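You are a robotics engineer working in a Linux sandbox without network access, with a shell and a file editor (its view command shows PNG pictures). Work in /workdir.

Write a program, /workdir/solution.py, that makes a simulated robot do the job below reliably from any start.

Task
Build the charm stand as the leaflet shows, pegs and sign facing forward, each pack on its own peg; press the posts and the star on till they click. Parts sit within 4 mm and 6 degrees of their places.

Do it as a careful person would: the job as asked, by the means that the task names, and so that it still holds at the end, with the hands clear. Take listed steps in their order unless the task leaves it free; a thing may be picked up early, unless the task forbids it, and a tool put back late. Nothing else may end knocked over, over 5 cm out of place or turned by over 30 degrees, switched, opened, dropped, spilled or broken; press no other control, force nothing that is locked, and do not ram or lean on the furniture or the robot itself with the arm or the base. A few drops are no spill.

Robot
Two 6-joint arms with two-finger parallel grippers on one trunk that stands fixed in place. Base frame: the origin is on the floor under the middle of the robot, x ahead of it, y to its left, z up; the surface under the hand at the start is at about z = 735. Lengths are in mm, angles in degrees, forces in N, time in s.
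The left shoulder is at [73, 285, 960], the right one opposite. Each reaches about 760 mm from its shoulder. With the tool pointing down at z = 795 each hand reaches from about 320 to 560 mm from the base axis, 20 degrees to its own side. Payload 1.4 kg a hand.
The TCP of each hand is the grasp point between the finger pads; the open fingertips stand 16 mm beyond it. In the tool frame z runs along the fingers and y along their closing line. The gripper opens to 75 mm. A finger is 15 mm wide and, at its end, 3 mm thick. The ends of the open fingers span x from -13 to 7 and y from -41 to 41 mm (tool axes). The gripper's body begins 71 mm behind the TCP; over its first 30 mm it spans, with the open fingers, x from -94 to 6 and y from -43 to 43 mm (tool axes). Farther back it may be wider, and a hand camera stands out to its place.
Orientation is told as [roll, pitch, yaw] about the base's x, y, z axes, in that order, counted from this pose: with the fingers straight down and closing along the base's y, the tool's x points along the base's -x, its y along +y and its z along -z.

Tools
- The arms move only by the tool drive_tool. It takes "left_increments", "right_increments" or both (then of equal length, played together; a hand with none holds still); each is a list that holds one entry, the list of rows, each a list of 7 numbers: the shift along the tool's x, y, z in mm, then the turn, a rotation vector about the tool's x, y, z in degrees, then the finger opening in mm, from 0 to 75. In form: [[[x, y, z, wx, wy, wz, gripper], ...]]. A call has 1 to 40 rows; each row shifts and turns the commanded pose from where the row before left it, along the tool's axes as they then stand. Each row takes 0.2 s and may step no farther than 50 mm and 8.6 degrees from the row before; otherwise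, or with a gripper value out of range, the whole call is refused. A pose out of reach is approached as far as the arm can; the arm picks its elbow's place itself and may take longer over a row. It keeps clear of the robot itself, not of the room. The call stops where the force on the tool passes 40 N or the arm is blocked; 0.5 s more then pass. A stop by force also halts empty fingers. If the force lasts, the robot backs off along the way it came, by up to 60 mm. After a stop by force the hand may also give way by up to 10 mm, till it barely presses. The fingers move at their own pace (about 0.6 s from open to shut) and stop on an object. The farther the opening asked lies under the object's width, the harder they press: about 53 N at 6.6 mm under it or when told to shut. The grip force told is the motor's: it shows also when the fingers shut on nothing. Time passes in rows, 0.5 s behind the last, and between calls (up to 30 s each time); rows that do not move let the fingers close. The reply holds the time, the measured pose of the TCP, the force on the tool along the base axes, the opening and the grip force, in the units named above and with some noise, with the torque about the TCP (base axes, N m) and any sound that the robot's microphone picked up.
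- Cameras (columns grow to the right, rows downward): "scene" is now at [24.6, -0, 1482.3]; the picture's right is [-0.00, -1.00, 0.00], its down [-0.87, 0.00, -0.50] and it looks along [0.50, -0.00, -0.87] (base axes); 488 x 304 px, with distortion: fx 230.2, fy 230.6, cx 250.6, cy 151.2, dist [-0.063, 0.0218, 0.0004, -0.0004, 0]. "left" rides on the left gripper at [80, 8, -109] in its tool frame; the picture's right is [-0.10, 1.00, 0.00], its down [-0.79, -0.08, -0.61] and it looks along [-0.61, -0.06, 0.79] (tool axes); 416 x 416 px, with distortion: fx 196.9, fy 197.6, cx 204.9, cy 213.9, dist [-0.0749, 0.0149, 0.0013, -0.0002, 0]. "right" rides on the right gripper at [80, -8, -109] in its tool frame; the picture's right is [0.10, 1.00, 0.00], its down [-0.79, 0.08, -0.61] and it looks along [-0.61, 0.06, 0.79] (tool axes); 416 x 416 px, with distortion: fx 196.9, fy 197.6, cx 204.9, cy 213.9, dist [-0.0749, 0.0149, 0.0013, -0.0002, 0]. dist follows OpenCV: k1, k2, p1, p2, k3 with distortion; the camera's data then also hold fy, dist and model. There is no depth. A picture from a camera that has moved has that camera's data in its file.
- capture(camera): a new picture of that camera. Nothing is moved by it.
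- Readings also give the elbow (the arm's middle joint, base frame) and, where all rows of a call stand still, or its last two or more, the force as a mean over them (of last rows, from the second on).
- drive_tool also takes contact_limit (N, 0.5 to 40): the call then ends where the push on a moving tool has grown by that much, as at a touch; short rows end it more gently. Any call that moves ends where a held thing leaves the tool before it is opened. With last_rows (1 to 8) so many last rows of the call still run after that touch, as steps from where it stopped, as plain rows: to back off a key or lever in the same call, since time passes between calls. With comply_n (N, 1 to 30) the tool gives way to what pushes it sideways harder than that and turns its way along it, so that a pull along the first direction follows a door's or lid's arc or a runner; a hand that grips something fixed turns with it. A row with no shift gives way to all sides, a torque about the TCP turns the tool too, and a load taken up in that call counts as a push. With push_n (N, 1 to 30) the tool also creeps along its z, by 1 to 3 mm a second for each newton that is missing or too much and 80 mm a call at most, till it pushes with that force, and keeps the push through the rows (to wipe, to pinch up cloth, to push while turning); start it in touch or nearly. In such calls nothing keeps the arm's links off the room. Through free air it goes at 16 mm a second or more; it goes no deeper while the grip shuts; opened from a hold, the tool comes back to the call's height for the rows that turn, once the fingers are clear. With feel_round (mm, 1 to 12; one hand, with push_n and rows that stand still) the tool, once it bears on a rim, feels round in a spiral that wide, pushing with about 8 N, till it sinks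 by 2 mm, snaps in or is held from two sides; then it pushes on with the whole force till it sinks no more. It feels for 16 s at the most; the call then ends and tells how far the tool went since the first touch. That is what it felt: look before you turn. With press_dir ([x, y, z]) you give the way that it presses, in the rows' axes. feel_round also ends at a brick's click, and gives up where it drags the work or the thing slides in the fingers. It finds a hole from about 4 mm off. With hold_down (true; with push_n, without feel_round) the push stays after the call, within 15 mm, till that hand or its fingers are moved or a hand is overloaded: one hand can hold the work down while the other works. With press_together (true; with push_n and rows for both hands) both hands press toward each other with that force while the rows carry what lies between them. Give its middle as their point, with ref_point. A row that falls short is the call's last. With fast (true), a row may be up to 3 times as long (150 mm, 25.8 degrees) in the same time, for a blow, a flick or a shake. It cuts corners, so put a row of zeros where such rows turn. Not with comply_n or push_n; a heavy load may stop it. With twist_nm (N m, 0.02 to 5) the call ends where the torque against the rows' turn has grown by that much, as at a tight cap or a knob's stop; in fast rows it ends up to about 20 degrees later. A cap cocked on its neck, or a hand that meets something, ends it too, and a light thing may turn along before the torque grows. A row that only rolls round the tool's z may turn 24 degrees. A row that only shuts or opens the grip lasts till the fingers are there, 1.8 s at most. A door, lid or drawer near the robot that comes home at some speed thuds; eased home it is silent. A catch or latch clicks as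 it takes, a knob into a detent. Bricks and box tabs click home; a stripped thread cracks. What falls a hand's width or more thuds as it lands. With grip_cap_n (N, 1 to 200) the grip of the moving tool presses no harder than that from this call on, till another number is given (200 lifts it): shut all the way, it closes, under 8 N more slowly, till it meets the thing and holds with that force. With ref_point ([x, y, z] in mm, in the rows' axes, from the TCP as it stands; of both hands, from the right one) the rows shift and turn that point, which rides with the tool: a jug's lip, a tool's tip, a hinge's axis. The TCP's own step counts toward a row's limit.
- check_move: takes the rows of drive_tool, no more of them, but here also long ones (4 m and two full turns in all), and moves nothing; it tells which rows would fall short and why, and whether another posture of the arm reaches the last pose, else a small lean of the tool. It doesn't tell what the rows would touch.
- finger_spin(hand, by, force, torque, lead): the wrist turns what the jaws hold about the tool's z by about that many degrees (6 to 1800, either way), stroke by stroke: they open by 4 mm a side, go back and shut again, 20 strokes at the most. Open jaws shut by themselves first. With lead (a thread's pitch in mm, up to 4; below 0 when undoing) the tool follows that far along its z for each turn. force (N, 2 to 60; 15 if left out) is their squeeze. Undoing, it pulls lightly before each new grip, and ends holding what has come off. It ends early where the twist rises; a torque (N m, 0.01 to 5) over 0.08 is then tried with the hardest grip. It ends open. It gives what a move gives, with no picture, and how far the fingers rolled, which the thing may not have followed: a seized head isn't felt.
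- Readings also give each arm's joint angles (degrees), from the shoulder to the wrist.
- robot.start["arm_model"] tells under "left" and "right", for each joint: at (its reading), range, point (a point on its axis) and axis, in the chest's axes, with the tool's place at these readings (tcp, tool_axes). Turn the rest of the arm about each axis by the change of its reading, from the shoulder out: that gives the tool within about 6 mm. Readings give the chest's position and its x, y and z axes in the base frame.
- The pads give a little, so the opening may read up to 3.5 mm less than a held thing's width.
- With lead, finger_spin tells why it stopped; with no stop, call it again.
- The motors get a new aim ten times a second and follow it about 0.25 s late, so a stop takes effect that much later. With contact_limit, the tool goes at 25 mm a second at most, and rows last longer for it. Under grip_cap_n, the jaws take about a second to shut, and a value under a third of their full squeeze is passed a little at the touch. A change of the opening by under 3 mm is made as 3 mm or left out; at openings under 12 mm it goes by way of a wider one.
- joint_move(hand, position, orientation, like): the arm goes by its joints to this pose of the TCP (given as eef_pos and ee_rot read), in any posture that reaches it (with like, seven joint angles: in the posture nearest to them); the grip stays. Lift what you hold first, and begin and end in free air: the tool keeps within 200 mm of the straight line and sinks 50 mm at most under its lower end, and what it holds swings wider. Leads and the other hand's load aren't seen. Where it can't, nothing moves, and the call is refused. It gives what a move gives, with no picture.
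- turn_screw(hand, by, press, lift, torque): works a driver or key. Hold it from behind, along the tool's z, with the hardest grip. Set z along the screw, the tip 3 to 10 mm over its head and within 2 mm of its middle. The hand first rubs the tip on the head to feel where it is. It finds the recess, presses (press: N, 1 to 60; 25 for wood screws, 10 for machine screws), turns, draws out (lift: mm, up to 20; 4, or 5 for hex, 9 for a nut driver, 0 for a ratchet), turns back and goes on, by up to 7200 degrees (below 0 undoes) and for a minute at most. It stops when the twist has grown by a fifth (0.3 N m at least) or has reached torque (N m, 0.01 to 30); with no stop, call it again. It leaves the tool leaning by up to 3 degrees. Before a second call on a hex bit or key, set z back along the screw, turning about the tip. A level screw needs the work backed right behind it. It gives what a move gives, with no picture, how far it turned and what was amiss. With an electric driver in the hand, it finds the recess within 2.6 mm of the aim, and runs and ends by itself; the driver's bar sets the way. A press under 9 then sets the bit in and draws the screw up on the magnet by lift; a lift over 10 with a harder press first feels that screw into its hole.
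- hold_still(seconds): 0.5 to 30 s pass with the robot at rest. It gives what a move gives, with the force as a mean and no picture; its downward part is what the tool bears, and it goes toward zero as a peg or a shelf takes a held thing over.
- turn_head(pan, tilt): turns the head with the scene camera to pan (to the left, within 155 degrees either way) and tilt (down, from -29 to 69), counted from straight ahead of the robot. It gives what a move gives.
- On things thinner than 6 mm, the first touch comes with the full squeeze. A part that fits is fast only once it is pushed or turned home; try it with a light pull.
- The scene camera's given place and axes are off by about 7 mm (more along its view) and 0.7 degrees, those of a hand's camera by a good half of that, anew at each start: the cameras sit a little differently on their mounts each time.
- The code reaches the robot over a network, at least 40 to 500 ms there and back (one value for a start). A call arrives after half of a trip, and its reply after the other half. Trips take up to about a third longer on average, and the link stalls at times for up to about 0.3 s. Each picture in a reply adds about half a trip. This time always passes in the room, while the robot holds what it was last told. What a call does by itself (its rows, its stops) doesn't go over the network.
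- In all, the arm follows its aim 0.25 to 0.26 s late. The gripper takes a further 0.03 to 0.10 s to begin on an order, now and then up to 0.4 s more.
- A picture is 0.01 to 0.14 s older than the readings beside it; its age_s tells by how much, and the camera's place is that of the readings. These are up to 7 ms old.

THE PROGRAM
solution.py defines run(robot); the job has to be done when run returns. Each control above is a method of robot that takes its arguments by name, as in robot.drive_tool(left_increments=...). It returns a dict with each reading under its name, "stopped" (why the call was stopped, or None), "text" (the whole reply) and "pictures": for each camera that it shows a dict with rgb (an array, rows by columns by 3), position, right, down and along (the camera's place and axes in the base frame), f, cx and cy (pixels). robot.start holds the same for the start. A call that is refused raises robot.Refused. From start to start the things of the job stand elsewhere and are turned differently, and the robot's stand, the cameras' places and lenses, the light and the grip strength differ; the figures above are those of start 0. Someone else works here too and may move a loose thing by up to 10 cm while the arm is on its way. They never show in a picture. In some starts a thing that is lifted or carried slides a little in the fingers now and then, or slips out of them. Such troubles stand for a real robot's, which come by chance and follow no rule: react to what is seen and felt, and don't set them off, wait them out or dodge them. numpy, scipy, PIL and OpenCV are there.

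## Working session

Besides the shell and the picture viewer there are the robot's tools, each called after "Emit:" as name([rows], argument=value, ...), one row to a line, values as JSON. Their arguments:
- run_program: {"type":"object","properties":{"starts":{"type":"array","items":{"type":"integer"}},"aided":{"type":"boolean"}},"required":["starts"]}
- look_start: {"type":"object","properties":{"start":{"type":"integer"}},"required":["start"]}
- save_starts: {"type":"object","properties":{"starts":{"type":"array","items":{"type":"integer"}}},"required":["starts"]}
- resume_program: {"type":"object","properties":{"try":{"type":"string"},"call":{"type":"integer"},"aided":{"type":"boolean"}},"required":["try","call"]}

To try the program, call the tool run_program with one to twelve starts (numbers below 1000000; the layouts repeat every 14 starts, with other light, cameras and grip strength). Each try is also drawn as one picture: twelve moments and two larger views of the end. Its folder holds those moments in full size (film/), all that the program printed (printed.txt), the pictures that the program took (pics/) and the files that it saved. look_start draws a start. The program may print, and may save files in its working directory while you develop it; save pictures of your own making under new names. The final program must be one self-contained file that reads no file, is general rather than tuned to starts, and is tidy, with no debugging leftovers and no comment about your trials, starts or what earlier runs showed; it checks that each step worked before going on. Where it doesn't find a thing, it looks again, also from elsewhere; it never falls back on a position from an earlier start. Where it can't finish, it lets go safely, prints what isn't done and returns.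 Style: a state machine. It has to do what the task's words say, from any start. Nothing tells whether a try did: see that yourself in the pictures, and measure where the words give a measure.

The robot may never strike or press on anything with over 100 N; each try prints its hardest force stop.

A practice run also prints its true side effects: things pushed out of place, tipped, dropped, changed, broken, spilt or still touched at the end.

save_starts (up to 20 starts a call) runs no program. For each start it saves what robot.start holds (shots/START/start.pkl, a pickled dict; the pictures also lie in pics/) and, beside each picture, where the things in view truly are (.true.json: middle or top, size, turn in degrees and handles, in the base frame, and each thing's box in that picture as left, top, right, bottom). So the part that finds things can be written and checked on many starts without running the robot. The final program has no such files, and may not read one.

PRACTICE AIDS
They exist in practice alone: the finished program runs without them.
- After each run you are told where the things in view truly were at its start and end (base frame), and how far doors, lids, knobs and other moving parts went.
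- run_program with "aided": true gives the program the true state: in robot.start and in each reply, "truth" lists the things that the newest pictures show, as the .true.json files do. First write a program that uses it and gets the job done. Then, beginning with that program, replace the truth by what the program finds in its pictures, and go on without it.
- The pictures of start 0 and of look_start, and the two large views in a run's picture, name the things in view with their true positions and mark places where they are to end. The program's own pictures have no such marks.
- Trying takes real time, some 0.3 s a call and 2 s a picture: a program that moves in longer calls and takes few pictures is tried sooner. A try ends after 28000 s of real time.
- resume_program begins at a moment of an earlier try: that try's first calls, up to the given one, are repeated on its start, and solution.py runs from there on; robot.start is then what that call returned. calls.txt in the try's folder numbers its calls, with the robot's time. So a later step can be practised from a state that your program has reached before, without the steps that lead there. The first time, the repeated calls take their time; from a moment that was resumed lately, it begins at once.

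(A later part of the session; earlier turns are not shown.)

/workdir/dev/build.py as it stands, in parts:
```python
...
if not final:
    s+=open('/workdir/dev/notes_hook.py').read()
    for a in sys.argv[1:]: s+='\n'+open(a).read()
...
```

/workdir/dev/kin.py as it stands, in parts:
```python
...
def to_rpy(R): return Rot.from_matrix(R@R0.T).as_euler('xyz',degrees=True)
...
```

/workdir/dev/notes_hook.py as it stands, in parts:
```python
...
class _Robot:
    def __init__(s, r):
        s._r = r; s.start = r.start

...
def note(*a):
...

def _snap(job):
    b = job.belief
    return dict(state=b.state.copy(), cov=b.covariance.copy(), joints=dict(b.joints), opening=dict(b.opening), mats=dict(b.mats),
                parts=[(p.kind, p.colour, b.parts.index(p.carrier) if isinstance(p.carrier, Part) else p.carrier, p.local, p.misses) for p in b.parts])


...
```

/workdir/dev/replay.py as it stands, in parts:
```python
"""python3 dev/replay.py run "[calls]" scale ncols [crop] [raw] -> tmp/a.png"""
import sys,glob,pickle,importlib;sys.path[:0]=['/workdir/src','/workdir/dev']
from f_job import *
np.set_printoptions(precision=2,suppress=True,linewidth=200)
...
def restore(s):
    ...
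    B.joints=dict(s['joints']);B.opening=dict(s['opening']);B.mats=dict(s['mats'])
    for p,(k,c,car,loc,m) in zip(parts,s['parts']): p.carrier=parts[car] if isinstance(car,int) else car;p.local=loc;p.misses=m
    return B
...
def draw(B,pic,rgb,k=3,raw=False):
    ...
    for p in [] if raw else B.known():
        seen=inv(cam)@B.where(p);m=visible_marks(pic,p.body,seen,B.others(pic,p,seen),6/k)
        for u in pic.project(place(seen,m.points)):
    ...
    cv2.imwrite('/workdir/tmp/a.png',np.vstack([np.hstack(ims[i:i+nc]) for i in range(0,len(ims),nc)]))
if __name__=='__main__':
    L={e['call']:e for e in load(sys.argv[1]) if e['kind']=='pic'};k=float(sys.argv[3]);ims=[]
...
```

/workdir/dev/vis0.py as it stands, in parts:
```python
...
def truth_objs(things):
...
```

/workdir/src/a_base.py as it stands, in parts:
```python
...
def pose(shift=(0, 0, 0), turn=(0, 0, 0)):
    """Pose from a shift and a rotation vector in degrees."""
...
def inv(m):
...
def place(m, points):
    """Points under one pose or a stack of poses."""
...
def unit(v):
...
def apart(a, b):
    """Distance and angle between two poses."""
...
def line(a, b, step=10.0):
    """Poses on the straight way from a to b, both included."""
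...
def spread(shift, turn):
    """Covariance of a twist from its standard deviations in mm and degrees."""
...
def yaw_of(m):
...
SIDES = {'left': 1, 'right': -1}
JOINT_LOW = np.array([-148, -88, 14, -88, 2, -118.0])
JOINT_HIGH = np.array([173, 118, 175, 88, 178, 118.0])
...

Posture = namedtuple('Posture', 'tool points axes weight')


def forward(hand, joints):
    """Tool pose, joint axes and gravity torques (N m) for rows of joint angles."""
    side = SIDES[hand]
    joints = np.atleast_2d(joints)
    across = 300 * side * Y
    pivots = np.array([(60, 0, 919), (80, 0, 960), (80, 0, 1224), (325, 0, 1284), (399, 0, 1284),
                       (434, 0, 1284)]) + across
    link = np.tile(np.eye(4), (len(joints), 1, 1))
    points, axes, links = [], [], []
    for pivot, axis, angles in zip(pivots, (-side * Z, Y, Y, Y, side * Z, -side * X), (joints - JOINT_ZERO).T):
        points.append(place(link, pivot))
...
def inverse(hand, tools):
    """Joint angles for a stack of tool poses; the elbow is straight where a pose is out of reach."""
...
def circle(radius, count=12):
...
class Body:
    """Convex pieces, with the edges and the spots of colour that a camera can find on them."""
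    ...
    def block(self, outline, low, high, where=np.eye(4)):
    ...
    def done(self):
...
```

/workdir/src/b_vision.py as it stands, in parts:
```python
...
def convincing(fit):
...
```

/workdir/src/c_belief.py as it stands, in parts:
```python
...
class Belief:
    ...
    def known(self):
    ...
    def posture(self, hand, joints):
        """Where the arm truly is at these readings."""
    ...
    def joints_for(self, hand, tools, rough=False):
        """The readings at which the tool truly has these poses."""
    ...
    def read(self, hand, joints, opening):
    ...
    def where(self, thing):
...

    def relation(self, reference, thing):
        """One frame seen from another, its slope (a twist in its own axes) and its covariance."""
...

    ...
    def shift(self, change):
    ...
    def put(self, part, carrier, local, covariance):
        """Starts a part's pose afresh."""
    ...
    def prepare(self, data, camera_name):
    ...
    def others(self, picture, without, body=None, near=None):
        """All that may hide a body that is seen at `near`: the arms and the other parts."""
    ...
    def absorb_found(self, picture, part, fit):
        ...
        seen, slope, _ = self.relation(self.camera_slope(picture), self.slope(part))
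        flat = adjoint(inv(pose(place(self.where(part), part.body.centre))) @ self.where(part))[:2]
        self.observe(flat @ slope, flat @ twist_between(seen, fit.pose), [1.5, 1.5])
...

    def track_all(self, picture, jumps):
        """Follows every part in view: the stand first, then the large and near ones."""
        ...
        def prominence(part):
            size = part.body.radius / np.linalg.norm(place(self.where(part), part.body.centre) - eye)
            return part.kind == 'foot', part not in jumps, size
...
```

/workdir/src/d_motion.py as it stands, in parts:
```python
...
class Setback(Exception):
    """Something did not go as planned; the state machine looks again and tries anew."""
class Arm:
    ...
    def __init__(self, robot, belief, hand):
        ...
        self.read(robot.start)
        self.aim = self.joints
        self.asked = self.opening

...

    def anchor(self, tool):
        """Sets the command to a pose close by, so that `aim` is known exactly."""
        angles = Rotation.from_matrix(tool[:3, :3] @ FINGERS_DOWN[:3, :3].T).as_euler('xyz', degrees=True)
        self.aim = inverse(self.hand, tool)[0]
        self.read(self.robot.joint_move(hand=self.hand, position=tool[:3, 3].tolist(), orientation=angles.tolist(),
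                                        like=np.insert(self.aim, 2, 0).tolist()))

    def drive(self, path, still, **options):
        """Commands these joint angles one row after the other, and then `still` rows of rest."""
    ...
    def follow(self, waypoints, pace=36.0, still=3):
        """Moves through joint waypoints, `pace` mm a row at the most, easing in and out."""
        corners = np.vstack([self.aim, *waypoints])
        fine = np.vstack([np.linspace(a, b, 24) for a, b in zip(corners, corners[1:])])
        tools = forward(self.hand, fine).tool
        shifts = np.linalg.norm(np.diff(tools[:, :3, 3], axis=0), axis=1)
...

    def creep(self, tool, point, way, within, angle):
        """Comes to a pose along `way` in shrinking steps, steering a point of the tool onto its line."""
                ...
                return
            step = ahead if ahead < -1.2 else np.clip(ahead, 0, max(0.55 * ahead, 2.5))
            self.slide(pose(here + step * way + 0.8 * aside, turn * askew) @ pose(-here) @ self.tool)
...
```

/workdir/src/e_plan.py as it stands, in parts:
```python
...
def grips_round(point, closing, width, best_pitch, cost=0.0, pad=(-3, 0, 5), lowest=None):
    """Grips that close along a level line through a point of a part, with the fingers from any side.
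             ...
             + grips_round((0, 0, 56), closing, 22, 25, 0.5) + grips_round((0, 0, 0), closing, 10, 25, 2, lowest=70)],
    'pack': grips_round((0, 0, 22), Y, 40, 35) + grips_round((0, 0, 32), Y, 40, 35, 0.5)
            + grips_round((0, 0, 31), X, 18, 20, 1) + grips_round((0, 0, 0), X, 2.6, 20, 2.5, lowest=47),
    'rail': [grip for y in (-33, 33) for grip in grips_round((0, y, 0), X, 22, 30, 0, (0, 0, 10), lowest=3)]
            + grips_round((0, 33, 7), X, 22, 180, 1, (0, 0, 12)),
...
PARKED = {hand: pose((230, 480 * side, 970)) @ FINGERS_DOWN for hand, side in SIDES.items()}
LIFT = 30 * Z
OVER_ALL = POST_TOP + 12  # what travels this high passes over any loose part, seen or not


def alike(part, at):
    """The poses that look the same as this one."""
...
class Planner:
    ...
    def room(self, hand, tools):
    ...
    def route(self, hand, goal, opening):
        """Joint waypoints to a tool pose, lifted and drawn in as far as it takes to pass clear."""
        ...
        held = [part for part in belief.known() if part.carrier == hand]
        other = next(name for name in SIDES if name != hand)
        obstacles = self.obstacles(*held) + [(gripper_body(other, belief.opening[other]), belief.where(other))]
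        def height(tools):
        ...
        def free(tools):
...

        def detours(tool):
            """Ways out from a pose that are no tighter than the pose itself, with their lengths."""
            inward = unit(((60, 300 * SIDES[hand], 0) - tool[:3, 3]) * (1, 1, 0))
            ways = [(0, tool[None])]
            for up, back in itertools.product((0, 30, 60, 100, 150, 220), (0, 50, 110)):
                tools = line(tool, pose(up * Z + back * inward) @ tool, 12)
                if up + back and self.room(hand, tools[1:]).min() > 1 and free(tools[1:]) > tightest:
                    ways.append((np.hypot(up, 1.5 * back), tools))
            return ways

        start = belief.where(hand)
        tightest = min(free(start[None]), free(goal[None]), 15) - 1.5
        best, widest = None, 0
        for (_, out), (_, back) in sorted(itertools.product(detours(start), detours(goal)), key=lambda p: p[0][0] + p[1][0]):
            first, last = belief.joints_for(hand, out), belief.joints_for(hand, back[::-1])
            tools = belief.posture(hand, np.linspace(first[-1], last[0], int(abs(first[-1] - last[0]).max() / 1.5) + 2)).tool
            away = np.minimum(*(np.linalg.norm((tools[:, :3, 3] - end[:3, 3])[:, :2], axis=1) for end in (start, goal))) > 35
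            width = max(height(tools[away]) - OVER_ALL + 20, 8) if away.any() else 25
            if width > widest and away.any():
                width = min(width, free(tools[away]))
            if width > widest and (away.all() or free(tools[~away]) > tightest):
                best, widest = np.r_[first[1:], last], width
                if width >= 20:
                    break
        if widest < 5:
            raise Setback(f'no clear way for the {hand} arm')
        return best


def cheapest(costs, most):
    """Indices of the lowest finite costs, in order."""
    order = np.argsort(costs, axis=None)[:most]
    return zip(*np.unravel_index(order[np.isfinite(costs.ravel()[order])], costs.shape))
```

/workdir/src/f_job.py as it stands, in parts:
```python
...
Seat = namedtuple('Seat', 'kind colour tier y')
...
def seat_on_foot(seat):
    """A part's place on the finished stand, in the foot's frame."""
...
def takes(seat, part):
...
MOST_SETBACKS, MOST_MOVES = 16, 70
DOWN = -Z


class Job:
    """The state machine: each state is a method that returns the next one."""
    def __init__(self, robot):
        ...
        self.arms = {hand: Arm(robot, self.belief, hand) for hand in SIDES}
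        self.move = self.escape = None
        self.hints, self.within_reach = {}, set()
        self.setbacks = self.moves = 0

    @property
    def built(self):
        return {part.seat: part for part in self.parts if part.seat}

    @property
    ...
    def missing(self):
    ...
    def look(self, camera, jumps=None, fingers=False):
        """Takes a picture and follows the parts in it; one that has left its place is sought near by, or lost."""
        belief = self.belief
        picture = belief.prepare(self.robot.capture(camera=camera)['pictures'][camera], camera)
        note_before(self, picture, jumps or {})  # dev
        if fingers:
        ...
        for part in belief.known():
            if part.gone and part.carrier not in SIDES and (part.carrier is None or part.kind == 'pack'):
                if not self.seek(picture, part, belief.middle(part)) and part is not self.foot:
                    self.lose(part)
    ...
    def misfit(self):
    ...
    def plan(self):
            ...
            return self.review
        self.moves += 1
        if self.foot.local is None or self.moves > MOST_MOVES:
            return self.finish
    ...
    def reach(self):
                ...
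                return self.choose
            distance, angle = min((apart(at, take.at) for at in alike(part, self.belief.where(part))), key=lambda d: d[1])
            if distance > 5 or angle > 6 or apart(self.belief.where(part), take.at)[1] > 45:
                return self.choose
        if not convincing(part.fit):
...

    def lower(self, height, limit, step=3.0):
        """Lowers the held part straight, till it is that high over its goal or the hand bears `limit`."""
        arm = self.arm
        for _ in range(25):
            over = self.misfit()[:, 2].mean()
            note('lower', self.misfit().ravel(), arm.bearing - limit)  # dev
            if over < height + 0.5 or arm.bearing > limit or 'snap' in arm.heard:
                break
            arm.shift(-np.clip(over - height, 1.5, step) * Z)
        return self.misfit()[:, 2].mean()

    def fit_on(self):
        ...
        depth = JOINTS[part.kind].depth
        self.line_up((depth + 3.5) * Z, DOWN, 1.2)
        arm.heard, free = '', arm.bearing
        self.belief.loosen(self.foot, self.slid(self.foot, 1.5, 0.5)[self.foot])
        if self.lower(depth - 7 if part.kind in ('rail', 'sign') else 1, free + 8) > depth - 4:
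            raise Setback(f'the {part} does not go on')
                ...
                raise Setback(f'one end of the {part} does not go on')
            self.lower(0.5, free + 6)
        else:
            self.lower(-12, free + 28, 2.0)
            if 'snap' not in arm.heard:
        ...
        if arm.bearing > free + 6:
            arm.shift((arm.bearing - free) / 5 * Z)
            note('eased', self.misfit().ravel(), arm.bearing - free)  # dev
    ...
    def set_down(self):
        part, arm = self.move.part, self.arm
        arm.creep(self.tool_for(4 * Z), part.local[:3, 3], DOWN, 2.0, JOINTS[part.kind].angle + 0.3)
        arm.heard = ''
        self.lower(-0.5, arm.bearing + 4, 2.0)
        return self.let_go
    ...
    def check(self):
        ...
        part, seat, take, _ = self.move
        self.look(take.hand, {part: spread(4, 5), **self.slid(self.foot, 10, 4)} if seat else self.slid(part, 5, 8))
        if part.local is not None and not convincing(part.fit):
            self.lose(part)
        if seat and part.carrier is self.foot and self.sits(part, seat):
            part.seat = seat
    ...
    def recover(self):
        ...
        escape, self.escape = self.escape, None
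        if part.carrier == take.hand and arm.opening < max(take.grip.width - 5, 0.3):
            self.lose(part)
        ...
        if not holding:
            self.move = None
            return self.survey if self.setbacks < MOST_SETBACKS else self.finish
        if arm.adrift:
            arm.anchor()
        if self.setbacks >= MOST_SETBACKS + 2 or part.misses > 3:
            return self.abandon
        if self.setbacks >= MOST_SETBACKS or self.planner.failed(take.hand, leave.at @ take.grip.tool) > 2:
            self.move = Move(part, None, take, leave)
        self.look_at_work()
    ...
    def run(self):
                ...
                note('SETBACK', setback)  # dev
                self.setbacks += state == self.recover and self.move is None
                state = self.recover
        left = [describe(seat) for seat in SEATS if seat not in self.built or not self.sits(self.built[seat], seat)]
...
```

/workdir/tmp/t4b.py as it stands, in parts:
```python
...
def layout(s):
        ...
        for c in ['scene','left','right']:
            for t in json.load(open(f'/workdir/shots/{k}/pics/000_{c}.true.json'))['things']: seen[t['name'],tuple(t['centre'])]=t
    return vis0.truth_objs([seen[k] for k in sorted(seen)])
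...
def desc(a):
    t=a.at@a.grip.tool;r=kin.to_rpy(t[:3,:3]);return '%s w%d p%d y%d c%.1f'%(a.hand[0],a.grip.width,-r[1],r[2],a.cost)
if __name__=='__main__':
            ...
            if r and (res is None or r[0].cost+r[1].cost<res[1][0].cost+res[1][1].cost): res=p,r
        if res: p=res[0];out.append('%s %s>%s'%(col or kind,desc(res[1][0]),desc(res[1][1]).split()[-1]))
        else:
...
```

```bash
cd /workdir && python3 - <<'EOF'
import re
def sub(f,a,b,n=1):
    s=open(f).read();assert s.count(a)>=1,(f,a);open(f,'w').write(s.replace(a,b) if n==0 else s.replace(a,b,n))
A,C,D,E,F=['src/'+x for x in('a_base.py','c_belief.py','d_motion.py','e_plan.py','f_job.py')]
sub(A,'''Posture = namedtuple('Posture', 'tool points axes weight')

''','''Posture = namedtuple('Posture', 'tool points axes weight')


def other_hand(hand):
    return 'right' if hand == 'left' else 'left'


def refined(waypoints):
    """The same way through the joints' space, in steps of two degrees at the most."""
    return np.vstack([waypoints[:1]] + [np.linspace(a, b, int(abs(b - a).max() / 2) + 2)[1:]
                                        for a, b in zip(waypoints, waypoints[1:])])

''')
sub(C,'''    def relation(self, reference, thing):''','''    def middle(self, part):
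        return place(self.where(part), part.body.centre)

    def relation(self, reference, thing):''')
sub(C,"np.linalg.norm(place(self.where(part), part.body.centre) - eye)","np.linalg.norm(self.middle(part) - eye)")
sub(C,"pose(place(self.where(part), part.body.centre))","pose(self.middle(part))")
sub(D,'''        self.aim = self.joints
        self.asked''','''        self.aim, self.adrift = self.joints, True
        self.asked''')
sub(D,'''    def anchor(self, tool):
        """Sets the command to a pose close by, so that `aim` is known exactly."""
''','''    def anchor(self):
        """Commands the pose of `aim` outright; after a stop, the rows no longer tell where the command lies."""
        tool = forward(self.hand, self.aim).tool[0]
''')
sub(D,'''        self.aim = inverse(self.hand, tool)[0]
''','')
sub(D,'''like=np.insert(self.aim, 2, 0).tolist()))
''','''like=np.insert(self.aim, 2, 0).tolist()))
        self.adrift = False
''')
sub(D,'''                self.aim = self.joints
                raise''','''                self.aim, self.adrift = self.joints, True
                raise''')
sub(D,'''        corners = np.vstack([self.aim, *waypoints])
        fine = np.vstack([np.linspace(a, b, 24) for a, b in zip(corners, corners[1:])])
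''','''        fine = refined(np.vstack([self.aim, *waypoints]))
''')
sub(D,'within, angle):','within, angle, longest=50):')
sub(D,"step = ahead if ahead < -1.2 else np.clip(ahead, 0, max(0.55 * ahead, 2.5))",
 "step = ahead if ahead < -1.2 else np.clip(ahead, 0, np.clip(0.6 * ahead, 2.5, longest))\n            if np.linalg.norm(aside) > 3.5:\n                step = min(step, 0.2 * ahead)")
sub(E,"other = next(name for name in SIDES if name != hand)","other = other_hand(hand)")
sub(E,"LIFT = 30 * Z\n","LIFT = 30 * Z\nKEEP_OUT = Body().block(circle(130), -250, 100).done()\n")
sub(F,'''            if part.gone and part.carrier not in SIDES and (part.carrier is None or part.kind == 'pack'):
''','''            unseen = part.fit is not None and part.misses > 0 and not convincing(part.fit)
            gone = unseen and part.fit.share > 0.6 and (part.fit.colour < 0.12 or part.misses > 2 or part in jumps)
            if gone and (part.carrier is None or part.seat and part.kind == 'pack'):
''')
sub(F,'''        belief = self.belief
        picture = belief.prepare(''','''        belief, jumps = self.belief, jumps or {}
        picture = belief.prepare(''')
sub(F,'picture, jumps or {})','picture, jumps)',0)
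sub(F,'''            distance, angle = min((apart(at, take.at) for at in alike(part, self.belief.where(part))), key=lambda d: d[1])
            if distance > 5 or angle > 6 or apart(self.belief.where(part), take.at)[1] > 45:
''','''            distance, angle = apart(self.belief.where(part), take.at)
            if distance > 5 or angle > 6:
''')
sub(F,'''    def lower(self, height, limit, step=3.0):
        """Lowers the held part straight, till it is that high over its goal or the hand bears `limit`."""
        arm = self.arm
        for _ in range(25):
            over = self.misfit()[:, 2].mean()
            note('lower', self.misfit().ravel(), arm.bearing - limit)  # dev
            if over < height + 0.5 or arm.bearing > limit or 'snap' in arm.heard:
                break
            arm.shift(-np.clip(over - height, 1.5, step) * Z)
        return self.misfit()[:, 2].mean()
''','''    def lower(self, height, free, push, step):
        """Lowers the held part straight, till it is that high over its goal, clicks, or bears `push` more than `free`.

        Returns its height, less what the arm gives under the load.
        """
        arm = self.arm
        for _ in range(25):
            over, load = self.misfit()[:, 2].mean(), arm.bearing - free
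            note('lower', self.misfit().ravel(), load)  # dev
            if over < height + 0.5 or load > push or 'snap' in arm.heard:
                break
            arm.shift(-np.clip(over - height, 1.5, step) * Z)
        return over + max(load, 0) / STIFFNESS
''')
sub(F,"self.lower(depth - 7 if part.kind in ('rail', 'sign') else 1, free + 8) > depth - 4","self.lower(depth - 7 if part.kind in ('rail', 'sign') else 1, free, 8, 3) > depth - 3")
sub(F,"self.lower(0.5, free + 6)","self.lower(0.5, free, 6, 4)")
sub(F,"self.lower(-12, free + 28, 2.0)","self.lower(-12, free, 28, 2)")
sub(F,"(arm.bearing - free) / 5 * Z","(arm.bearing - free) / STIFFNESS * Z")
sub(F,"self.lower(-0.5, arm.bearing + 4, 2.0)","self.lower(-0.5, arm.bearing, 4, 2)")
sub(F,"DOWN = -Z\n","STIFFNESS = 6.0  # N per mm, of an arm that bears on something\n")
sub(F,"DOWN, 1.2","-Z, 1.2");sub(F,"DOWN, 2.0","-Z, 2.0")
sub(F,'''        self.look(take.hand, {part: spread(4, 5), **self.slid(self.foot, 10, 4)} if seat else self.slid(part, 5, 8))
        if part.local is not None and not convincing(part.fit):
            self.lose(part)
''','''        self.escape = None
        self.look(take.hand, {part: spread(4, 5), **self.slid(self.foot, 10, 4)} if seat else self.slid(part, 5, 8))
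        if seat and not convincing(part.fit):
            if self.view(take.hand, self.belief.middle(part), 35, -20 * SIDES[take.hand], 260):
                self.look(take.hand, {part: spread(8, 10), **self.slid(self.foot, 10, 4)})
            if not convincing(part.fit):
                self.lose(part)
''')
sub(F,'''        if part.carrier == take.hand and arm.opening < max(take.grip.width - 5, 0.3):''','''        self.tries += 1
        if part.carrier == take.hand and arm.opening < take.grip.width - 4.5:''')
sub(F,'''        if self.setbacks >= MOST_SETBACKS + 2 or part.misses > 3:
            return self.abandon
        if self.setbacks >= MOST_SETBACKS or self.planner.failed(take.hand, leave.at @ take.grip.tool) > 2:
''','''        if self.tries > 4:
            return self.abandon
        if self.tries > 2 or self.setbacks >= MOST_SETBACKS:
''')
sub(F,"self.setbacks = self.moves = 0","self.setbacks = self.moves = self.tries = 0")
sub(F,'''        self.move = self.escape = None
        return self.survey''','''        self.move, self.escape, self.tries = None, None, 0
        return self.survey''')
sub(F,'''        self.moves += 1
        if self.foot.local is None or self.moves > MOST_MOVES:''','''        self.moves += 1
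        if self.foot.local is None or self.moves > MOST_MOVES or self.setbacks >= MOST_SETBACKS:''')
sub(F,'''                self.setbacks += state == self.recover and self.move is None
''','')
sub(F,'''            self.move = None
            return self.survey if self.setbacks''','''            self.move, self.tries = None, 0
            return self.survey if self.setbacks''')
N='dev/notes_hook.py'
sub(N,"s._r = r; s.start = r.start","s._r = r; s.start = r.start; s.Refused = r.Refused")
sub(N,"p.local, p.misses) for","p.local, p.misses, p.seat and tuple(p.seat)) for")
sub(N,"def _snap(job):",'''def note_creep(ahead, aside, turn, arm):
    note('   creep', ahead, aside, turn, arm.bearing)


def _snap(job):''')
R='dev/replay.py'
sub(R,"for p,(k,c,car,loc,m) in zip(parts,s['parts']): p.carrier","for p,(k,c,car,loc,m,*se) in zip(parts,s['parts']): p.seat=se and se[0] and Seat(*se[0]) or None;p.carrier")
sub(R,"B.others(pic,p,seen)","B.others(pic,[p],p.body,seen)")
EOF
cat > dev/hooks_off.py <<'EOF'
import builtins
for n in 'note note_drive note_creep note_before note_picture'.split(): setattr(builtins,n,lambda *a,**k:None)
EOF
sed -i "s/^from f_job import \*/import hooks_off\nfrom f_job import */" dev/replay.py
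cat > tmp/t4.py <<'EOF'
"""offline planner test on the true layouts"""
import sys;sys.path[:0]=['/workdir/src','/workdir/dev']
import hooks_off
from f_job import *
import pickle,time,vis0,kin,json
np.set_printoptions(precision=0,suppress=True,linewidth=170)
def layout(s):
    seen={}
    for k in range(s,34,14):
        for c in ['scene','left','right']:
            for t in json.load(open(f'/workdir/shots/{k}/pics/000_{c}.true.json'))['things']: seen[t['name'],tuple(t['centre'])]=t
    out=[]
    for o in vis0.truth_objs([seen[k] for k in sorted(seen)]):
        if not any(np.linalg.norm(o[1][:3,3]-p[1][:3,3])<5 for p in out): out.append(o)
    return out
def desc(a):
    t=a.at@a.grip.tool;r=kin.to_rpy(t[:3,:3]);return '%s w%d p%d y%d c%.1f'%(a.hand[0],a.grip.width,-r[1],r[2],a.cost)
class R:
    def __init__(s,k): s.start=pickle.load(open(f'/workdir/shots/{k}/start.pkl','rb'))
def mkjob(s):
    J=Job(R(s));B=J.belief
    for h in SIDES: B.read(h,inverse(h,PARKED[h])[0],75)
    for k,M,n in layout(s):
        p=[p for p in J.parts if p.local is None and p.kind==k and (k!='pack' or p.colour in n)]
        if p: B.put(p[0],None,M,np.eye(6))
    return J
def play(J,verbose=True,routes=True):
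    B=J.belief;out=[]
    while J.plan()==J.reach:
        p,seat,take,leave=J.move;h=take.hand
        try:
            if routes:
                B.read(other_hand(h),inverse(other_hand(h),PARKED[other_hand(h)])[0],75)
                J.planner.route(h,pose(take.back)@take.at@take.grip.tool,take.opening)
                t=pose(J.spot_of(p).way)@take.at@take.grip.tool;B.read(h,B.joints_for(h,t)[0],take.grip.width);B.put(p,h,inv(take.grip.tool),np.eye(6))
                J.planner.route(h,J.tool_for(J.way(p.kind) if seat else LIFT),take.grip.width)
                B.read(h,B.joints_for(h,pose(leave.back)@leave.at@take.grip.tool)[0],leave.opening)
        except Setback as e: out.append('NOROUTE')
        if seat:
            B.put(p,J.foot,seat_on_foot(seat),np.eye(6));p.seat=seat
            if verbose or take.cost+leave.cost>5: out.append('%s %s>%s'%(str(p).split()[0],desc(take),desc(leave).split()[-1]))
        else:
            out.append('RELAY %s@%d %s>%s %d c%.1f'%(p,len(J.built),desc(take),leave.at[:2,3],yaw_of(leave.at),leave.cost));B.put(p,None,leave.at,np.eye(6));J.within_reach.add(p)
    return out
if __name__=='__main__':
  for s in eval(sys.argv[1]):
    J=mkjob(s);t0=time.time()
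    if J.foot.local is None: print(s,'no foot');continue
    out=play(J,'v' in sys.argv)
    print(s,'%.0fs'%(time.time()-t0),'built',len(J.built),'missing',[str(p) for p in J.missing()],' | '.join(out),flush=True)
EOF
(python3 tmp/t4.py "range(0,7)" > tmp/o1 2>&1 &) ; timeout 560 python3 tmp/t4.py "range(7,14)" > tmp/o2 2>&1; sleep 5; cat tmp/o1 tmp/o2
```

```text
0 50s built 14 missing [] RELAY red pack@4 r w18 p22 y89 c1.2>[ 510. -330.] -40 c1.1 | RELAY yellow pack@5 r w18 p14 y82 c1.2>[ 300. -210.] -59 c1.2 | RELAY green pack@11 r w18 p22 y-86 c1.1>[ 270. -420.] 20 c1.1 | sign l w5 p52 y-37 c3.1>c3.1
1 46s built 14 missing [] RELAY yellow pack@5 r w18 p14 y94 c1.2>[ 300. -210.] -59 c1.2 | RELAY pink pack@11 r w40 p7 y5 c0.9>[ 300. -300.] 59 c0.9
2 61s built 14 missing [] RELAY yellow pack@4 r w40 p14 y-6 c0.7>[ 330. -210.] 59 c0.7 | RELAY red pack@5 r w40 p7 y-2 c1.6>[ 360. -210.] 0 c0.9 | NOROUTE
3 48s built 14 missing [] RELAY star@0 r w32 p37 y24 c0.8>[570. -90.] -20 c0.8 | RELAY yellow pack@5 r w40 p7 y8 c0.9>[ 300. -180.] -59 c0.9
4 49s built 14 missing [] RELAY star@0 r w8 p37 y64 c0.2>[540.   0.] 0 c0.2 | RELAY yellow pack@5 r w18 p22 y86 c1.1>[ 480. -210.] 0 c1.1 | RELAY pink pack@11 r w40 p0 y-14 c1.2>[ 300. -240.] -59 c1.2 | sign l w5 p52 y-32 c3.1>c3.1 | NOROUTE
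5 34s built 14 missing [] post r w22 p45 y-12 c1.5>c4.1 | sign l w5 p52 y-32 c3.1>c3.1
7 49s built 14 missing [] RELAY star@0 l w8 p37 y-64 c0.2>[360.  60.] 0 c0.2 | RELAY red pack@5 r w40 p14 y-4 c1.0>[ 360. -120.] 0 c0.7 | post l w10 p74 y-80 c4.8>c5.3 | sign l w5 p52 y5 c3.1>c3.1
8 35s built 14 missing [] sign l w5 p52 y-34 c3.1>c3.1
9 43s built 14 missing [] RELAY blue pack@5 r w18 p22 y-75 c1.1>[ 570. -450.] 20 c1.1 | sign l w5 p52 y-34 c3.1>c3.1
10 49s built 14 missing [] RELAY yellow pack@5 r w18 p14 y-55 c1.2>[ 300. -210.] 59 c2.1 | sign l w5 p52 y-34 c3.1>c3.1 | NOROUTE
11 48s built 14 missing [] RELAY green pack@10 r w18 p22 y-63 c1.1>[ 300. -360.] 40 c1.1 | RELAY pink pack@11 r w40 p0 y14 c1.2>[ 270. -270.] 59 c1.2 | RELAY star@13 r w8 p7 y75 c0.8>[ 570. -240.] 20 c0.8
12 31s built 14 missing [] NOROUTE
13 46s built 14 missing [] RELAY star@0 r w32 p45 y14 c2.0>[600. -90.] -20 c1.0 | RELAY red pack@5 r w40 p14 y-9 c0.7>[ 570. -210.] 59 c0.7 | sign l w5 p52 y-19 c3.1>c3.1
```

```bash
cd /workdir && tail -1 tmp/o1 | cut -c1-300; sed -i "s/except Setback as e: out.append('NOROUTE')/except Setback as e:\n            out.append('NOROUTE %s %s %s %s>%s'%(p,p.carrier,seat and describe(seat),desc(take),desc(leave)))\n            if 'dbg' in sys.argv: pickle.dump((B.joints,),open('tmp\/nr.pkl','wb'));raise/" tmp/t4.py; (python3 tmp/t4.py "[2,4]" > tmp/o1 2>&1 &) ; python3 tmp/t4.py "[10,12]" > tmp/o2 2>&1; sleep 20; grep -o "NOROUTE[^|]*" tmp/o1 tmp/o2
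```

```text
5 34s built 14 missing [] post r w22 p45 y-12 c1.5>c4.1 | sign l w5 p52 y-32 c3.1>c3.1
tmp/o2:NOROUTE star right star r w8 p29 y88 c0.0>r w8 p29 y90 c1.4
tmp/o2:NOROUTE star right star r w8 p29 y76 c0.2>r w8 p29 y90 c1.4grep: tmp/o1: binary file matches
```

```bash
cd /workdir && ps aux | grep t4 | head; grep -a -o "NOROUTE[^|]*" tmp/o1; grep -a "^6" tmp/o1 | cut -c1-400; cat > tmp/t7.py <<'EOF'
from t4 import *
J=mkjob(12);B=J.belief
for seat in SEATS[:-1]:
    p=[p for p in B.known() if p.loose and takes(seat,p)][0];B.put(p,J.foot,seat_on_foot(seat),np.eye(6));p.seat=seat
J.plan();p,seat,take,leave=J.move;h=take.hand;print(desc(take),desc(leave),B.where(p)[:3,3],B.where(J.foot)[:3,3])
t=pose(LIFT)@take.at@take.grip.tool;B.read(h,B.joints_for(h,t)[0],8);B.put(p,h,inv(take.grip.tool),np.eye(6))
g=J.tool_for(J.way('star'));print(t[:3,3],g[:3,3],B.joints_for(h,t),B.joints_for(h,g))
for T in (t,g):
  for up in (0,30,60,100,150,220): print(up,[int(J.planner.room(h,pose(up*Z+b*unit(((60,-300,0)-T[:3,3])*(1,1,0)))@T)[0]) for b in (0,50,110)])
EOF
cd tmp && python3 t7.py
```

```text
root       356  0.0  0.0      0     0 ?        I<   10:14   0:00 [kworker/R-ext4-rsv-conversion]
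root       367  0.0  0.0      0     0 ?        I<   10:14   0:00 [kworker/R-ext4-rsv-conversion]
root      2873  0.0  0.0      0     0 ?        I    12:10   0:00 [kworker/u8:1-ext4-rsv-conversion]
agent     3321  0.0  0.0   4320  2680 ?        S    12:36   0:00 grep t4
NOROUTE post None upper left post r w22 p37 y96 c0.4>r w22 p37 y0 c2.4
NOROUTE star left star l w8 p29 y-90 c1.3>l w8 p29 y-90 c1.6
r w8 p29 y76 c0.2 r w8 p29 y90 c1.4 [557. -85. 735.] [ 433. -100.  735.]
[556. -90. 797.] [ 455. -105. 1007.] [[ 19.  58.  59.  44.  65. -53.]] [[ 21.  32.  56.  79.  62. -66.]]
0 [18, 29, 40]
30 [16, 28, 39]
60 [14, 26, 37]
100 [9, 23, 34]
150 [-4, 18, 30]
220 [-4, 0, 15]
0 [8, 14, 17]
30 [0, 7, 10]
60 [-18, -1, 2]
100 [-21, -19, -8]
150 [-24, -28, -34]
220 [-28, -33, -38]
```

```bash
cd /workdir && python3 - <<'EOF'
f='src/e_plan.py';s=open(f).read()
a=s.index("        def detours(tool):");b=s.index("def cheapest(")
s=s[:a]+'''        def detours(tool):
            """Joint paths out from a pose that are no tighter than the pose itself, with their lengths."""
            inward = unit(((60, 300 * SIDES[hand], 0) - tool[:3, 3]) * (1, 1, 0))
            ways = [(0, belief.joints_for(hand, tool))]
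            for up, back in itertools.product((0, 30, 60, 100, 150, 220), (0, 50, 110)):
                tools = line(tool, pose(up * Z + back * inward) @ tool, 12)
                if up + back and self.room(hand, tools[1:]).min() > 1 and free(tools[1:]) > tightest:
                    ways.append((np.hypot(up, 1.5 * back), belief.joints_for(hand, tools)))
            return ways

        def swept(first, last):
            return belief.posture(hand, refined(np.array([first, last]))).tool

        start = belief.where(hand)
        tightest = min(free(start[None]), free(goal[None]), 15) - 1.5
        outs, backs = detours(start), detours(goal)
        best, widest = None, 0
        for (_, out), (_, back) in sorted(itertools.product(outs, backs), key=lambda pair: pair[0][0] + pair[1][0]):
            tools = swept(out[-1], back[-1])
            away = np.minimum(*(np.linalg.norm((tools[:, :3, 3] - end[:3, 3])[:, :2], axis=1) for end in (start, goal))) > 35
            width = max(height(tools[away]) - OVER_ALL + 20, 8) if away.any() else 25
            if width > widest and away.any():
                width = min(width, free(tools[away]))
            if width > widest and (away.all() or free(tools[~away]) > tightest):
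                best, widest = np.r_[out[1:], back[::-1]], width
                if width >= 20:
                    break
        for margin in (16, 8):
            if widest < margin - 3:
                found = self.ramble(*([path for _, path in ways] for ways in (outs, backs)),
                                    lambda first, last: free(swept(first, last)) > margin)
                best, widest = (best, widest) if found is None else (found, margin)
        if widest < 4:
            raise Setback(f'no clear way for the {hand} arm')
        return best

    def ramble(self, outs, backs, clear):
        """Joins two sets of joint paths by growing them toward random postures; None if they don't meet."""
        ends = np.array([path[-1] for path in outs + backs])
        low, high = np.maximum(ends.min(0) - 15, JOINT_LOW + 4), np.minimum(ends.max(0) + 15, JOINT_HIGH - 4)
        for via in self.belief.random.uniform(low, high, (120, 6)):
            nearest = [min(paths, key=lambda path: np.linalg.norm(path[-1] - via)) for paths in (outs, backs)]
            reached = [clear(via, via) and clear(path[-1], via) for path in nearest]
            if all(reached):
                return np.r_[nearest[0][1:], [via], nearest[1][::-1]]
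            for paths, path, grown in zip((outs, backs), nearest, reached):
                paths += [np.r_[path, [via]]] * bool(grown)
        return None


'''+s[b:]
s=s.replace("""    'pack': grips_round((0, 0, 22), Y, 40, 35) + grips_round((0, 0, 32), Y, 40, 35, 0.5)
""","""    'pack': grips_round((0, 0, 22), Y, 40, 35) + grips_round((0, 0, 32), Y, 40, 35, 0.5)
            + grips_round((-2, 0, 34), Y, 40, 20, 1.2, (-1, 0, 10))
""")
open(f,'w').write(s)
EOF
(python3 tmp/t4.py "range(0,7)" > tmp/o1 2>&1 &) ; timeout 500 python3 tmp/t4.py "range(7,14)" > tmp/o2 2>&1; while pgrep -f t4.py >/dev/null; do sleep 2; done; cat tmp/o1 tmp/o2
```

```text
0 38s built 14 missing [] RELAY red pack@4 r w18 p22 y89 c1.2>[ 510. -330.] -40 c1.1 | RELAY yellow pack@5 r w18 p14 y82 c1.2>[ 300. -210.] -59 c1.2 | RELAY green pack@11 r w18 p22 y-86 c1.1>[ 300. -390.] 40 c1.1 | sign l w5 p52 y-37 c3.1>c3.1
1 30s built 14 missing [] RELAY yellow pack@5 r w40 p0 y4 c1.2>[ 300. -210.] -59 c1.2 | RELAY pink pack@11 r w40 p7 y5 c0.9>[ 300. -300.] 59 c0.9
2 49s built 14 missing [] RELAY yellow pack@4 r w40 p14 y-6 c0.7>[ 330. -210.] 59 c0.7 | RELAY red pack@5 r w40 p7 y-2 c1.6>[ 360. -210.] 59 c0.9
3 30s built 14 missing [] RELAY star@0 r w32 p37 y24 c0.8>[570. -90.] -20 c0.8 | RELAY yellow pack@5 r w40 p7 y8 c0.9>[ 300. -180.] -59 c0.9
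4 38s built 14 missing [] RELAY star@0 r w8 p37 y64 c0.2>[540.   0.] 0 c0.2 | RELAY yellow pack@5 r w18 p22 y86 c1.1>[ 480. -210.] 0 c1.1 | RELAY pink pack@11 r w40 p0 y-14 c1.2>[ 300. -240.] 59 c1.2 | sign l w5 p52 y-32 c3.1>c3.1
5 23s built 14 missing [] post r w22 p45 y-12 c1.5>c4.1 | sign l w5 p52 y-32 c3.1>c3.1
6 19s built 14 missing [] 
7 32s built 14 missing [] RELAY star@0 l w8 p37 y-64 c0.2>[360.  60.] 0 c0.2 | RELAY red pack@5 r w40 p14 y-4 c1.0>[ 360. -120.] 0 c0.7 | post l w10 p74 y-80 c4.8>c5.3 | sign l w5 p52 y5 c3.1>c3.1
8 23s built 14 missing [] sign l w5 p52 y-34 c3.1>c3.1
9 22s built 14 missing [] blue r w40 p22 y14 c2.5>c3.2 | sign l w5 p52 y-34 c3.1>c3.1
10 33s built 14 missing [] RELAY yellow pack@5 r w40 p0 y35 c1.2>[ 300. -210.] 59 c1.8 | sign l w5 p52 y-34 c3.1>c3.1
11 41s built 14 missing [] RELAY green pack@10 r w18 p22 y-63 c1.1>[ 300. -360.] 40 c1.1 | RELAY pink pack@11 r w40 p0 y14 c1.2>[ 270. -270.] 59 c1.2 | RELAY star@13 r w8 p7 y75 c0.8>[ 570. -240.] 20 c0.8
12 24s built 14 missing [] 
13 24s built 14 missing [] RELAY star@0 r w32 p45 y14 c2.0>[600. -90.] -20 c1.0 | red r w40 p22 y-9 c2.1>c3.5 | sign l w5 p52 y-19 c3.1>c3.1
```

```bash
cd /workdir && python3 dev/build.py
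```

```text
2067 lines
```

Emit:
run_program(starts=[12,5,0,7], aided=true)

```text
start 12: the program ran to its end; ended at 776 s after 475 calls; force stops 0; side effects: none; picture: runs/013_start12/film.png
truly, at the start (base frame, mm): peg rail middle [398.0, 228.0, 742.0], turned -85.0 degrees; red bear pack middle [455.0, -310.0, 768.0], turned -69.0 degrees; yellow bear pack middle [333.0, -213.0, 768.0], turned -55.0 degrees; blue bear pack middle [502.0, -479.0, 768.0], turned -102.0 degrees; peg rail middle [526.0, 212.0, 742.0], turned -89.0 degrees; pink heart pack middle [310.0, -352.0, 768.0], turned -58.0 degrees; purple heart pack middle [469.0, -412.0, 768.0], turned -83.0 degrees; green heart pack middle [299.0, -480.0, 768.0], turned -74.0 degrees; header sign middle [654.0, 190.0, 757.0], turned -60.0 degrees; square post middle [541.0, -244.0, 782.0], turned -98.0 degrees; square post middle [552.0, -291.0, 782.0], turned -112.0 degrees; square post middle [550.0, -403.0, 782.0], turned -120.0 degrees; square post middle [621.0, -462.0, 782.0], turned -95.0 degrees; star topper middle [557.0, -85.0, 754.0], turned -104.0 degrees; stand foot middle [433.0, -100.0, 751.0], turned -90.0 degrees
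truly, at the end (base frame, mm): peg rail middle [434.0, -100.0, 826.0], turned -90.0 degrees; red bear pack middle [425.0, -34.0, 802.0], turned -90.0 degrees; yellow bear pack middle [424.0, -100.0, 802.0], turned -90.0 degrees; blue bear pack middle [423.0, -166.0, 802.0], turned -90.0 degrees; peg rail middle [434.0, -100.0, 906.0], turned -90.0 degrees; pink heart pack middle [423.0, -34.0, 881.0], turned -89.0 degrees; purple heart pack middle [424.0, -100.0, 881.0], turned -90.0 degrees; green heart pack middle [425.0, -166.0, 881.0], turned -90.0 degrees; header sign middle [615.0, -103.0, 745.0], turned -98.0 degrees; square post middle [455.0, 12.0, 880.0], turned -90.0 degrees; square post middle [455.0, -212.0, 800.0], turned -91.0 degrees; square post middle [455.0, 12.0, 800.0], turned -1.0 degrees; square post middle [455.0, -212.0, 880.0], turned -1.0 degrees; star topper middle [493.0, 116.0, 754.0], turned -151.0 degrees
Setback: the sign does not show in the hand.
Setback: the sign does not show in the hand.
Setback: the sign does not show in the hand.
Setback: the sign does not show in the hand.
Setback: the sign does not show in the hand.
Not done: sign, star.

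start 5: the program ran to its end; ended at 1180 s after 816 calls; force stops 0; side effects: none; picture: runs/013_start5/film.png
truly, at the start (base frame, mm): peg rail middle [366.0, 259.0, 742.0], turned -119.0 degrees; red bear pack middle [488.0, -265.0, 768.0], turned -110.0 degrees; yellow bear pack middle [336.0, -195.0, 768.0], turned -75.0 degrees; blue bear pack middle [570.0, -293.0, 768.0], turned -118.0 degrees; peg rail middle [546.0, 230.0, 742.0], turned -93.0 degrees; pink heart pack middle [374.0, -336.0, 768.0], turned -129.0 degrees; purple heart pack middle [530.0, -379.0, 768.0], turned -86.0 degrees; green heart pack middle [443.0, -392.0, 768.0], turned -84.0 degrees; header sign middle [644.0, 207.0, 757.0], turned -93.0 degrees; square post middle [710.0, -192.0, 782.0], turned -102.0 degrees; square post middle [621.0, -282.0, 782.0], turned -52.0 degrees; square post middle [731.0, -277.0, 782.0], turned -99.0 degrees; square post middle [577.0, -401.0, 782.0], turned -63.0 degrees; star topper middle [583.0, -190.0, 754.0], turned -108.0 degrees; stand foot middle [483.0, -50.0, 751.0], turned -90.0 degrees; paint middle [318.0, -849.0, 762.0], turned -90.0 degrees
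truly, at the end (base frame, mm): peg rail middle [484.0, -49.0, 826.0], turned -90.0 degrees; red bear pack middle [474.0, 17.0, 801.0], turned -90.0 degrees; yellow bear pack middle [474.0, -49.0, 801.0], turned -90.0 degrees; blue bear pack middle [475.0, -115.0, 801.0], turned -90.0 degrees; peg rail middle [482.0, -49.0, 906.0], turned -90.0 degrees; pink heart pack middle [473.0, 17.0, 882.0], turned -90.0 degrees; purple heart pack middle [473.0, -49.0, 882.0], turned -90.0 degrees; green heart pack middle [473.0, -115.0, 882.0], turned -90.0 degrees; header sign middle [502.0, -50.0, 936.0], turned -90.0 degrees; square post middle [504.0, 63.0, 882.0], turned 0.0 degrees; square post middle [505.0, 62.0, 800.0], turned -91.0 degrees; square post middle [504.0, -161.0, 880.0], turned 0.0 degrees; square post middle [505.0, -162.0, 800.0], turned 0.0 degrees; star topper middle [501.0, -50.0, 969.0], turned -90.0 degrees; paint middle [318.0, -849.0, 762.0], turned -90.0 degrees
Setback: the right arm does not get to its place.
Setback: the right arm does not get to its place.
Setback: the right arm does not get to its place.
Setback: the rail does not go on.
Setback: the star does not go on.
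Setback: the star does not go on.
Setback: the star does not go on.
Setback: the right arm does not get to its place.
Setback: the star does not go on.
Setback: the star does not go on.
Setback: the star does not go on.
The stand is built.

start 0: the program ran to its end; ended at 1658 s after 988 calls; force stops 0; side effects: none; picture: runs/013_start0/film.png
truly, at the start (base frame, mm): peg rail middle [325.0, 214.0, 742.0], turned -68.0 degrees; red bear pack middle [459.0, -271.0, 768.0], turned -91.0 degrees; yellow bear pack middle [305.0, -247.0, 768.0], turned -98.0 degrees; blue bear pack middle [512.0, -401.0, 768.0], turned -89.0 degrees; peg rail middle [497.0, 219.0, 742.0], turned -83.0 degrees; pink heart pack middle [346.0, -306.0, 768.0], turned -122.0 degrees; purple heart pack middle [409.0, -320.0, 768.0], turned -82.0 degrees; green heart pack middle [283.0, -402.0, 768.0], turned -86.0 degrees; header sign middle [626.0, 154.0, 757.0], turned -98.0 degrees; square post middle [616.0, -239.0, 782.0], turned -112.0 degrees; square post middle [550.0, -289.0, 782.0], turned -54.0 degrees; square post middle [683.0, -296.0, 782.0], turned -125.0 degrees; square post middle [593.0, -505.0, 782.0], turned -97.0 degrees; star topper middle [552.0, -218.0, 754.0], turned -63.0 degrees; stand foot middle [433.0, -100.0, 751.0], turned -90.0 degrees
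truly, at the end (base frame, mm): peg rail middle [435.0, -99.0, 826.0], turned -90.0 degrees; red bear pack middle [424.0, -33.0, 802.0], turned -90.0 degrees; yellow bear pack middle [424.0, -99.0, 802.0], turned -90.0 degrees; blue bear pack middle [426.0, -165.0, 802.0], turned -90.0 degrees; peg rail middle [435.0, -99.0, 906.0], turned -90.0 degrees; pink heart pack middle [424.0, -33.0, 882.0], turned -90.0 degrees; purple heart pack middle [425.0, -99.0, 882.0], turned -90.0 degrees; green heart pack middle [425.0, -165.0, 882.0], turned -90.0 degrees; header sign middle [456.0, -99.0, 935.0], turned -90.0 degrees; square post middle [456.0, 13.0, 880.0], turned -90.0 degrees; square post middle [456.0, 13.0, 800.0], turned 89.0 degrees; square post middle [456.0, -211.0, 880.0], turned 0.0 degrees; square post middle [456.0, -211.0, 800.0], turned 0.0 degrees; star topper middle [559.0, -148.0, 754.0], turned -29.0 degrees
Setback: the rail does not go on.
Setback: the star does not go on.
Setback: the star does not go on.
Setback: the star does not go on.
Setback: the star does not go on.
Setback: the star does not go on.
Setback: the star does not go on.
Setback: the star does not go on.
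Setback: the right arm does not get to its place.
Setback: the star does not go on.
Setback: the star does not go on.
Setback: the star does not go on.
Setback: the star does not go on.
Setback: the star does not go on.
Setback: the star does not go on.
Setback: the star does not go on.
Not done: star.

start 7: the program ran to its end; ended at 1379 s after 745 calls; force stops 0; side effects: none; picture: runs/013_start7/film.png
truly, at the start (base frame, mm): peg rail middle [418.0, 388.0, 742.0], turned -119.0 degrees; red bear pack middle [553.0, -122.0, 768.0], turned -94.0 degrees; yellow bear pack middle [490.0, -139.0, 768.0], turned -106.0 degrees; blue bear pack middle [492.0, -317.0, 768.0], turned -86.0 degrees; peg rail middle [556.0, 366.0, 742.0], turned -90.0 degrees; pink heart pack middle [401.0, -237.0, 768.0], turned -50.0 degrees; purple heart pack middle [508.0, -212.0, 768.0], turned -85.0 degrees; green heart pack middle [563.0, -203.0, 768.0], turned -61.0 degrees; header sign middle [673.0, 298.0, 757.0], turned -114.0 degrees; square post middle [624.0, -106.0, 782.0], turned -80.0 degrees; square post middle [562.0, -63.0, 782.0], turned -96.0 degrees; square post middle [621.0, -278.0, 782.0], turned -97.0 degrees; square post middle [547.0, -374.0, 782.0], turned -101.0 degrees; star topper middle [608.0, 64.0, 754.0], turned -65.0 degrees; stand foot middle [483.0, 50.0, 751.0], turned -90.0 degrees
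truly, at the end (base frame, mm): peg rail middle [484.0, 50.0, 906.0], turned -90.0 degrees; red bear pack middle [474.0, 116.0, 802.0], turned -90.0 degrees; yellow bear pack middle [475.0, 50.0, 802.0], turned -90.0 degrees; blue bear pack middle [474.0, -16.0, 802.0], turned -90.0 degrees; peg rail middle [485.0, 50.0, 826.0], turned -90.0 degrees; pink heart pack middle [328.0, -296.0, 744.0], turned -34.0 degrees; purple heart pack middle [473.0, 50.0, 882.0], turned -90.0 degrees; green heart pack middle [474.0, -16.0, 882.0], turned -90.0 degrees; header sign middle [559.0, 398.0, 757.0], turned -150.0 degrees; square post middle [506.0, 162.0, 880.0], turned 0.0 degrees; square post middle [506.0, 162.0, 800.0], turned -179.0 degrees; square post middle [505.0, -62.0, 880.0], turned -1.0 degrees; square post middle [505.0, -62.0, 800.0], turned 89.0 degrees; star topper middle [589.0, 310.0, 754.0], turned -69.0 degrees; paint middle [318.0, -749.0, 762.0], turned -90.0 degrees; dauber middle [318.0, -829.0, 763.0], turned -90.0 degrees
Setback: the left arm does not get to its place.
Setback: the right arm does not get to its place.
Setback: the right arm does not get to its place.
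Setback: the right arm was stopped: stopped in row 7 (right hand): the held thing left the tool; the commanded pose is now the measured one.
Setback: the right arm was stopped: stopped in row 10 (right hand): the held thing left the tool; the commanded pose is now the measured one.
Setback: the fingers missed the star.
Setback: the left arm does not get to its place.
Setback: the left arm does not get to its place.
Setback: the left arm does not get to its place.
Setback: the left arm does not get to its place.
Setback: the left arm does not get to its place.
Not done: pink pack, sign, star.
```

```bash
cd /workdir; ls runs | tail -5
```

```text
012_start12
013_start0
013_start12
013_start5
013_start7
```

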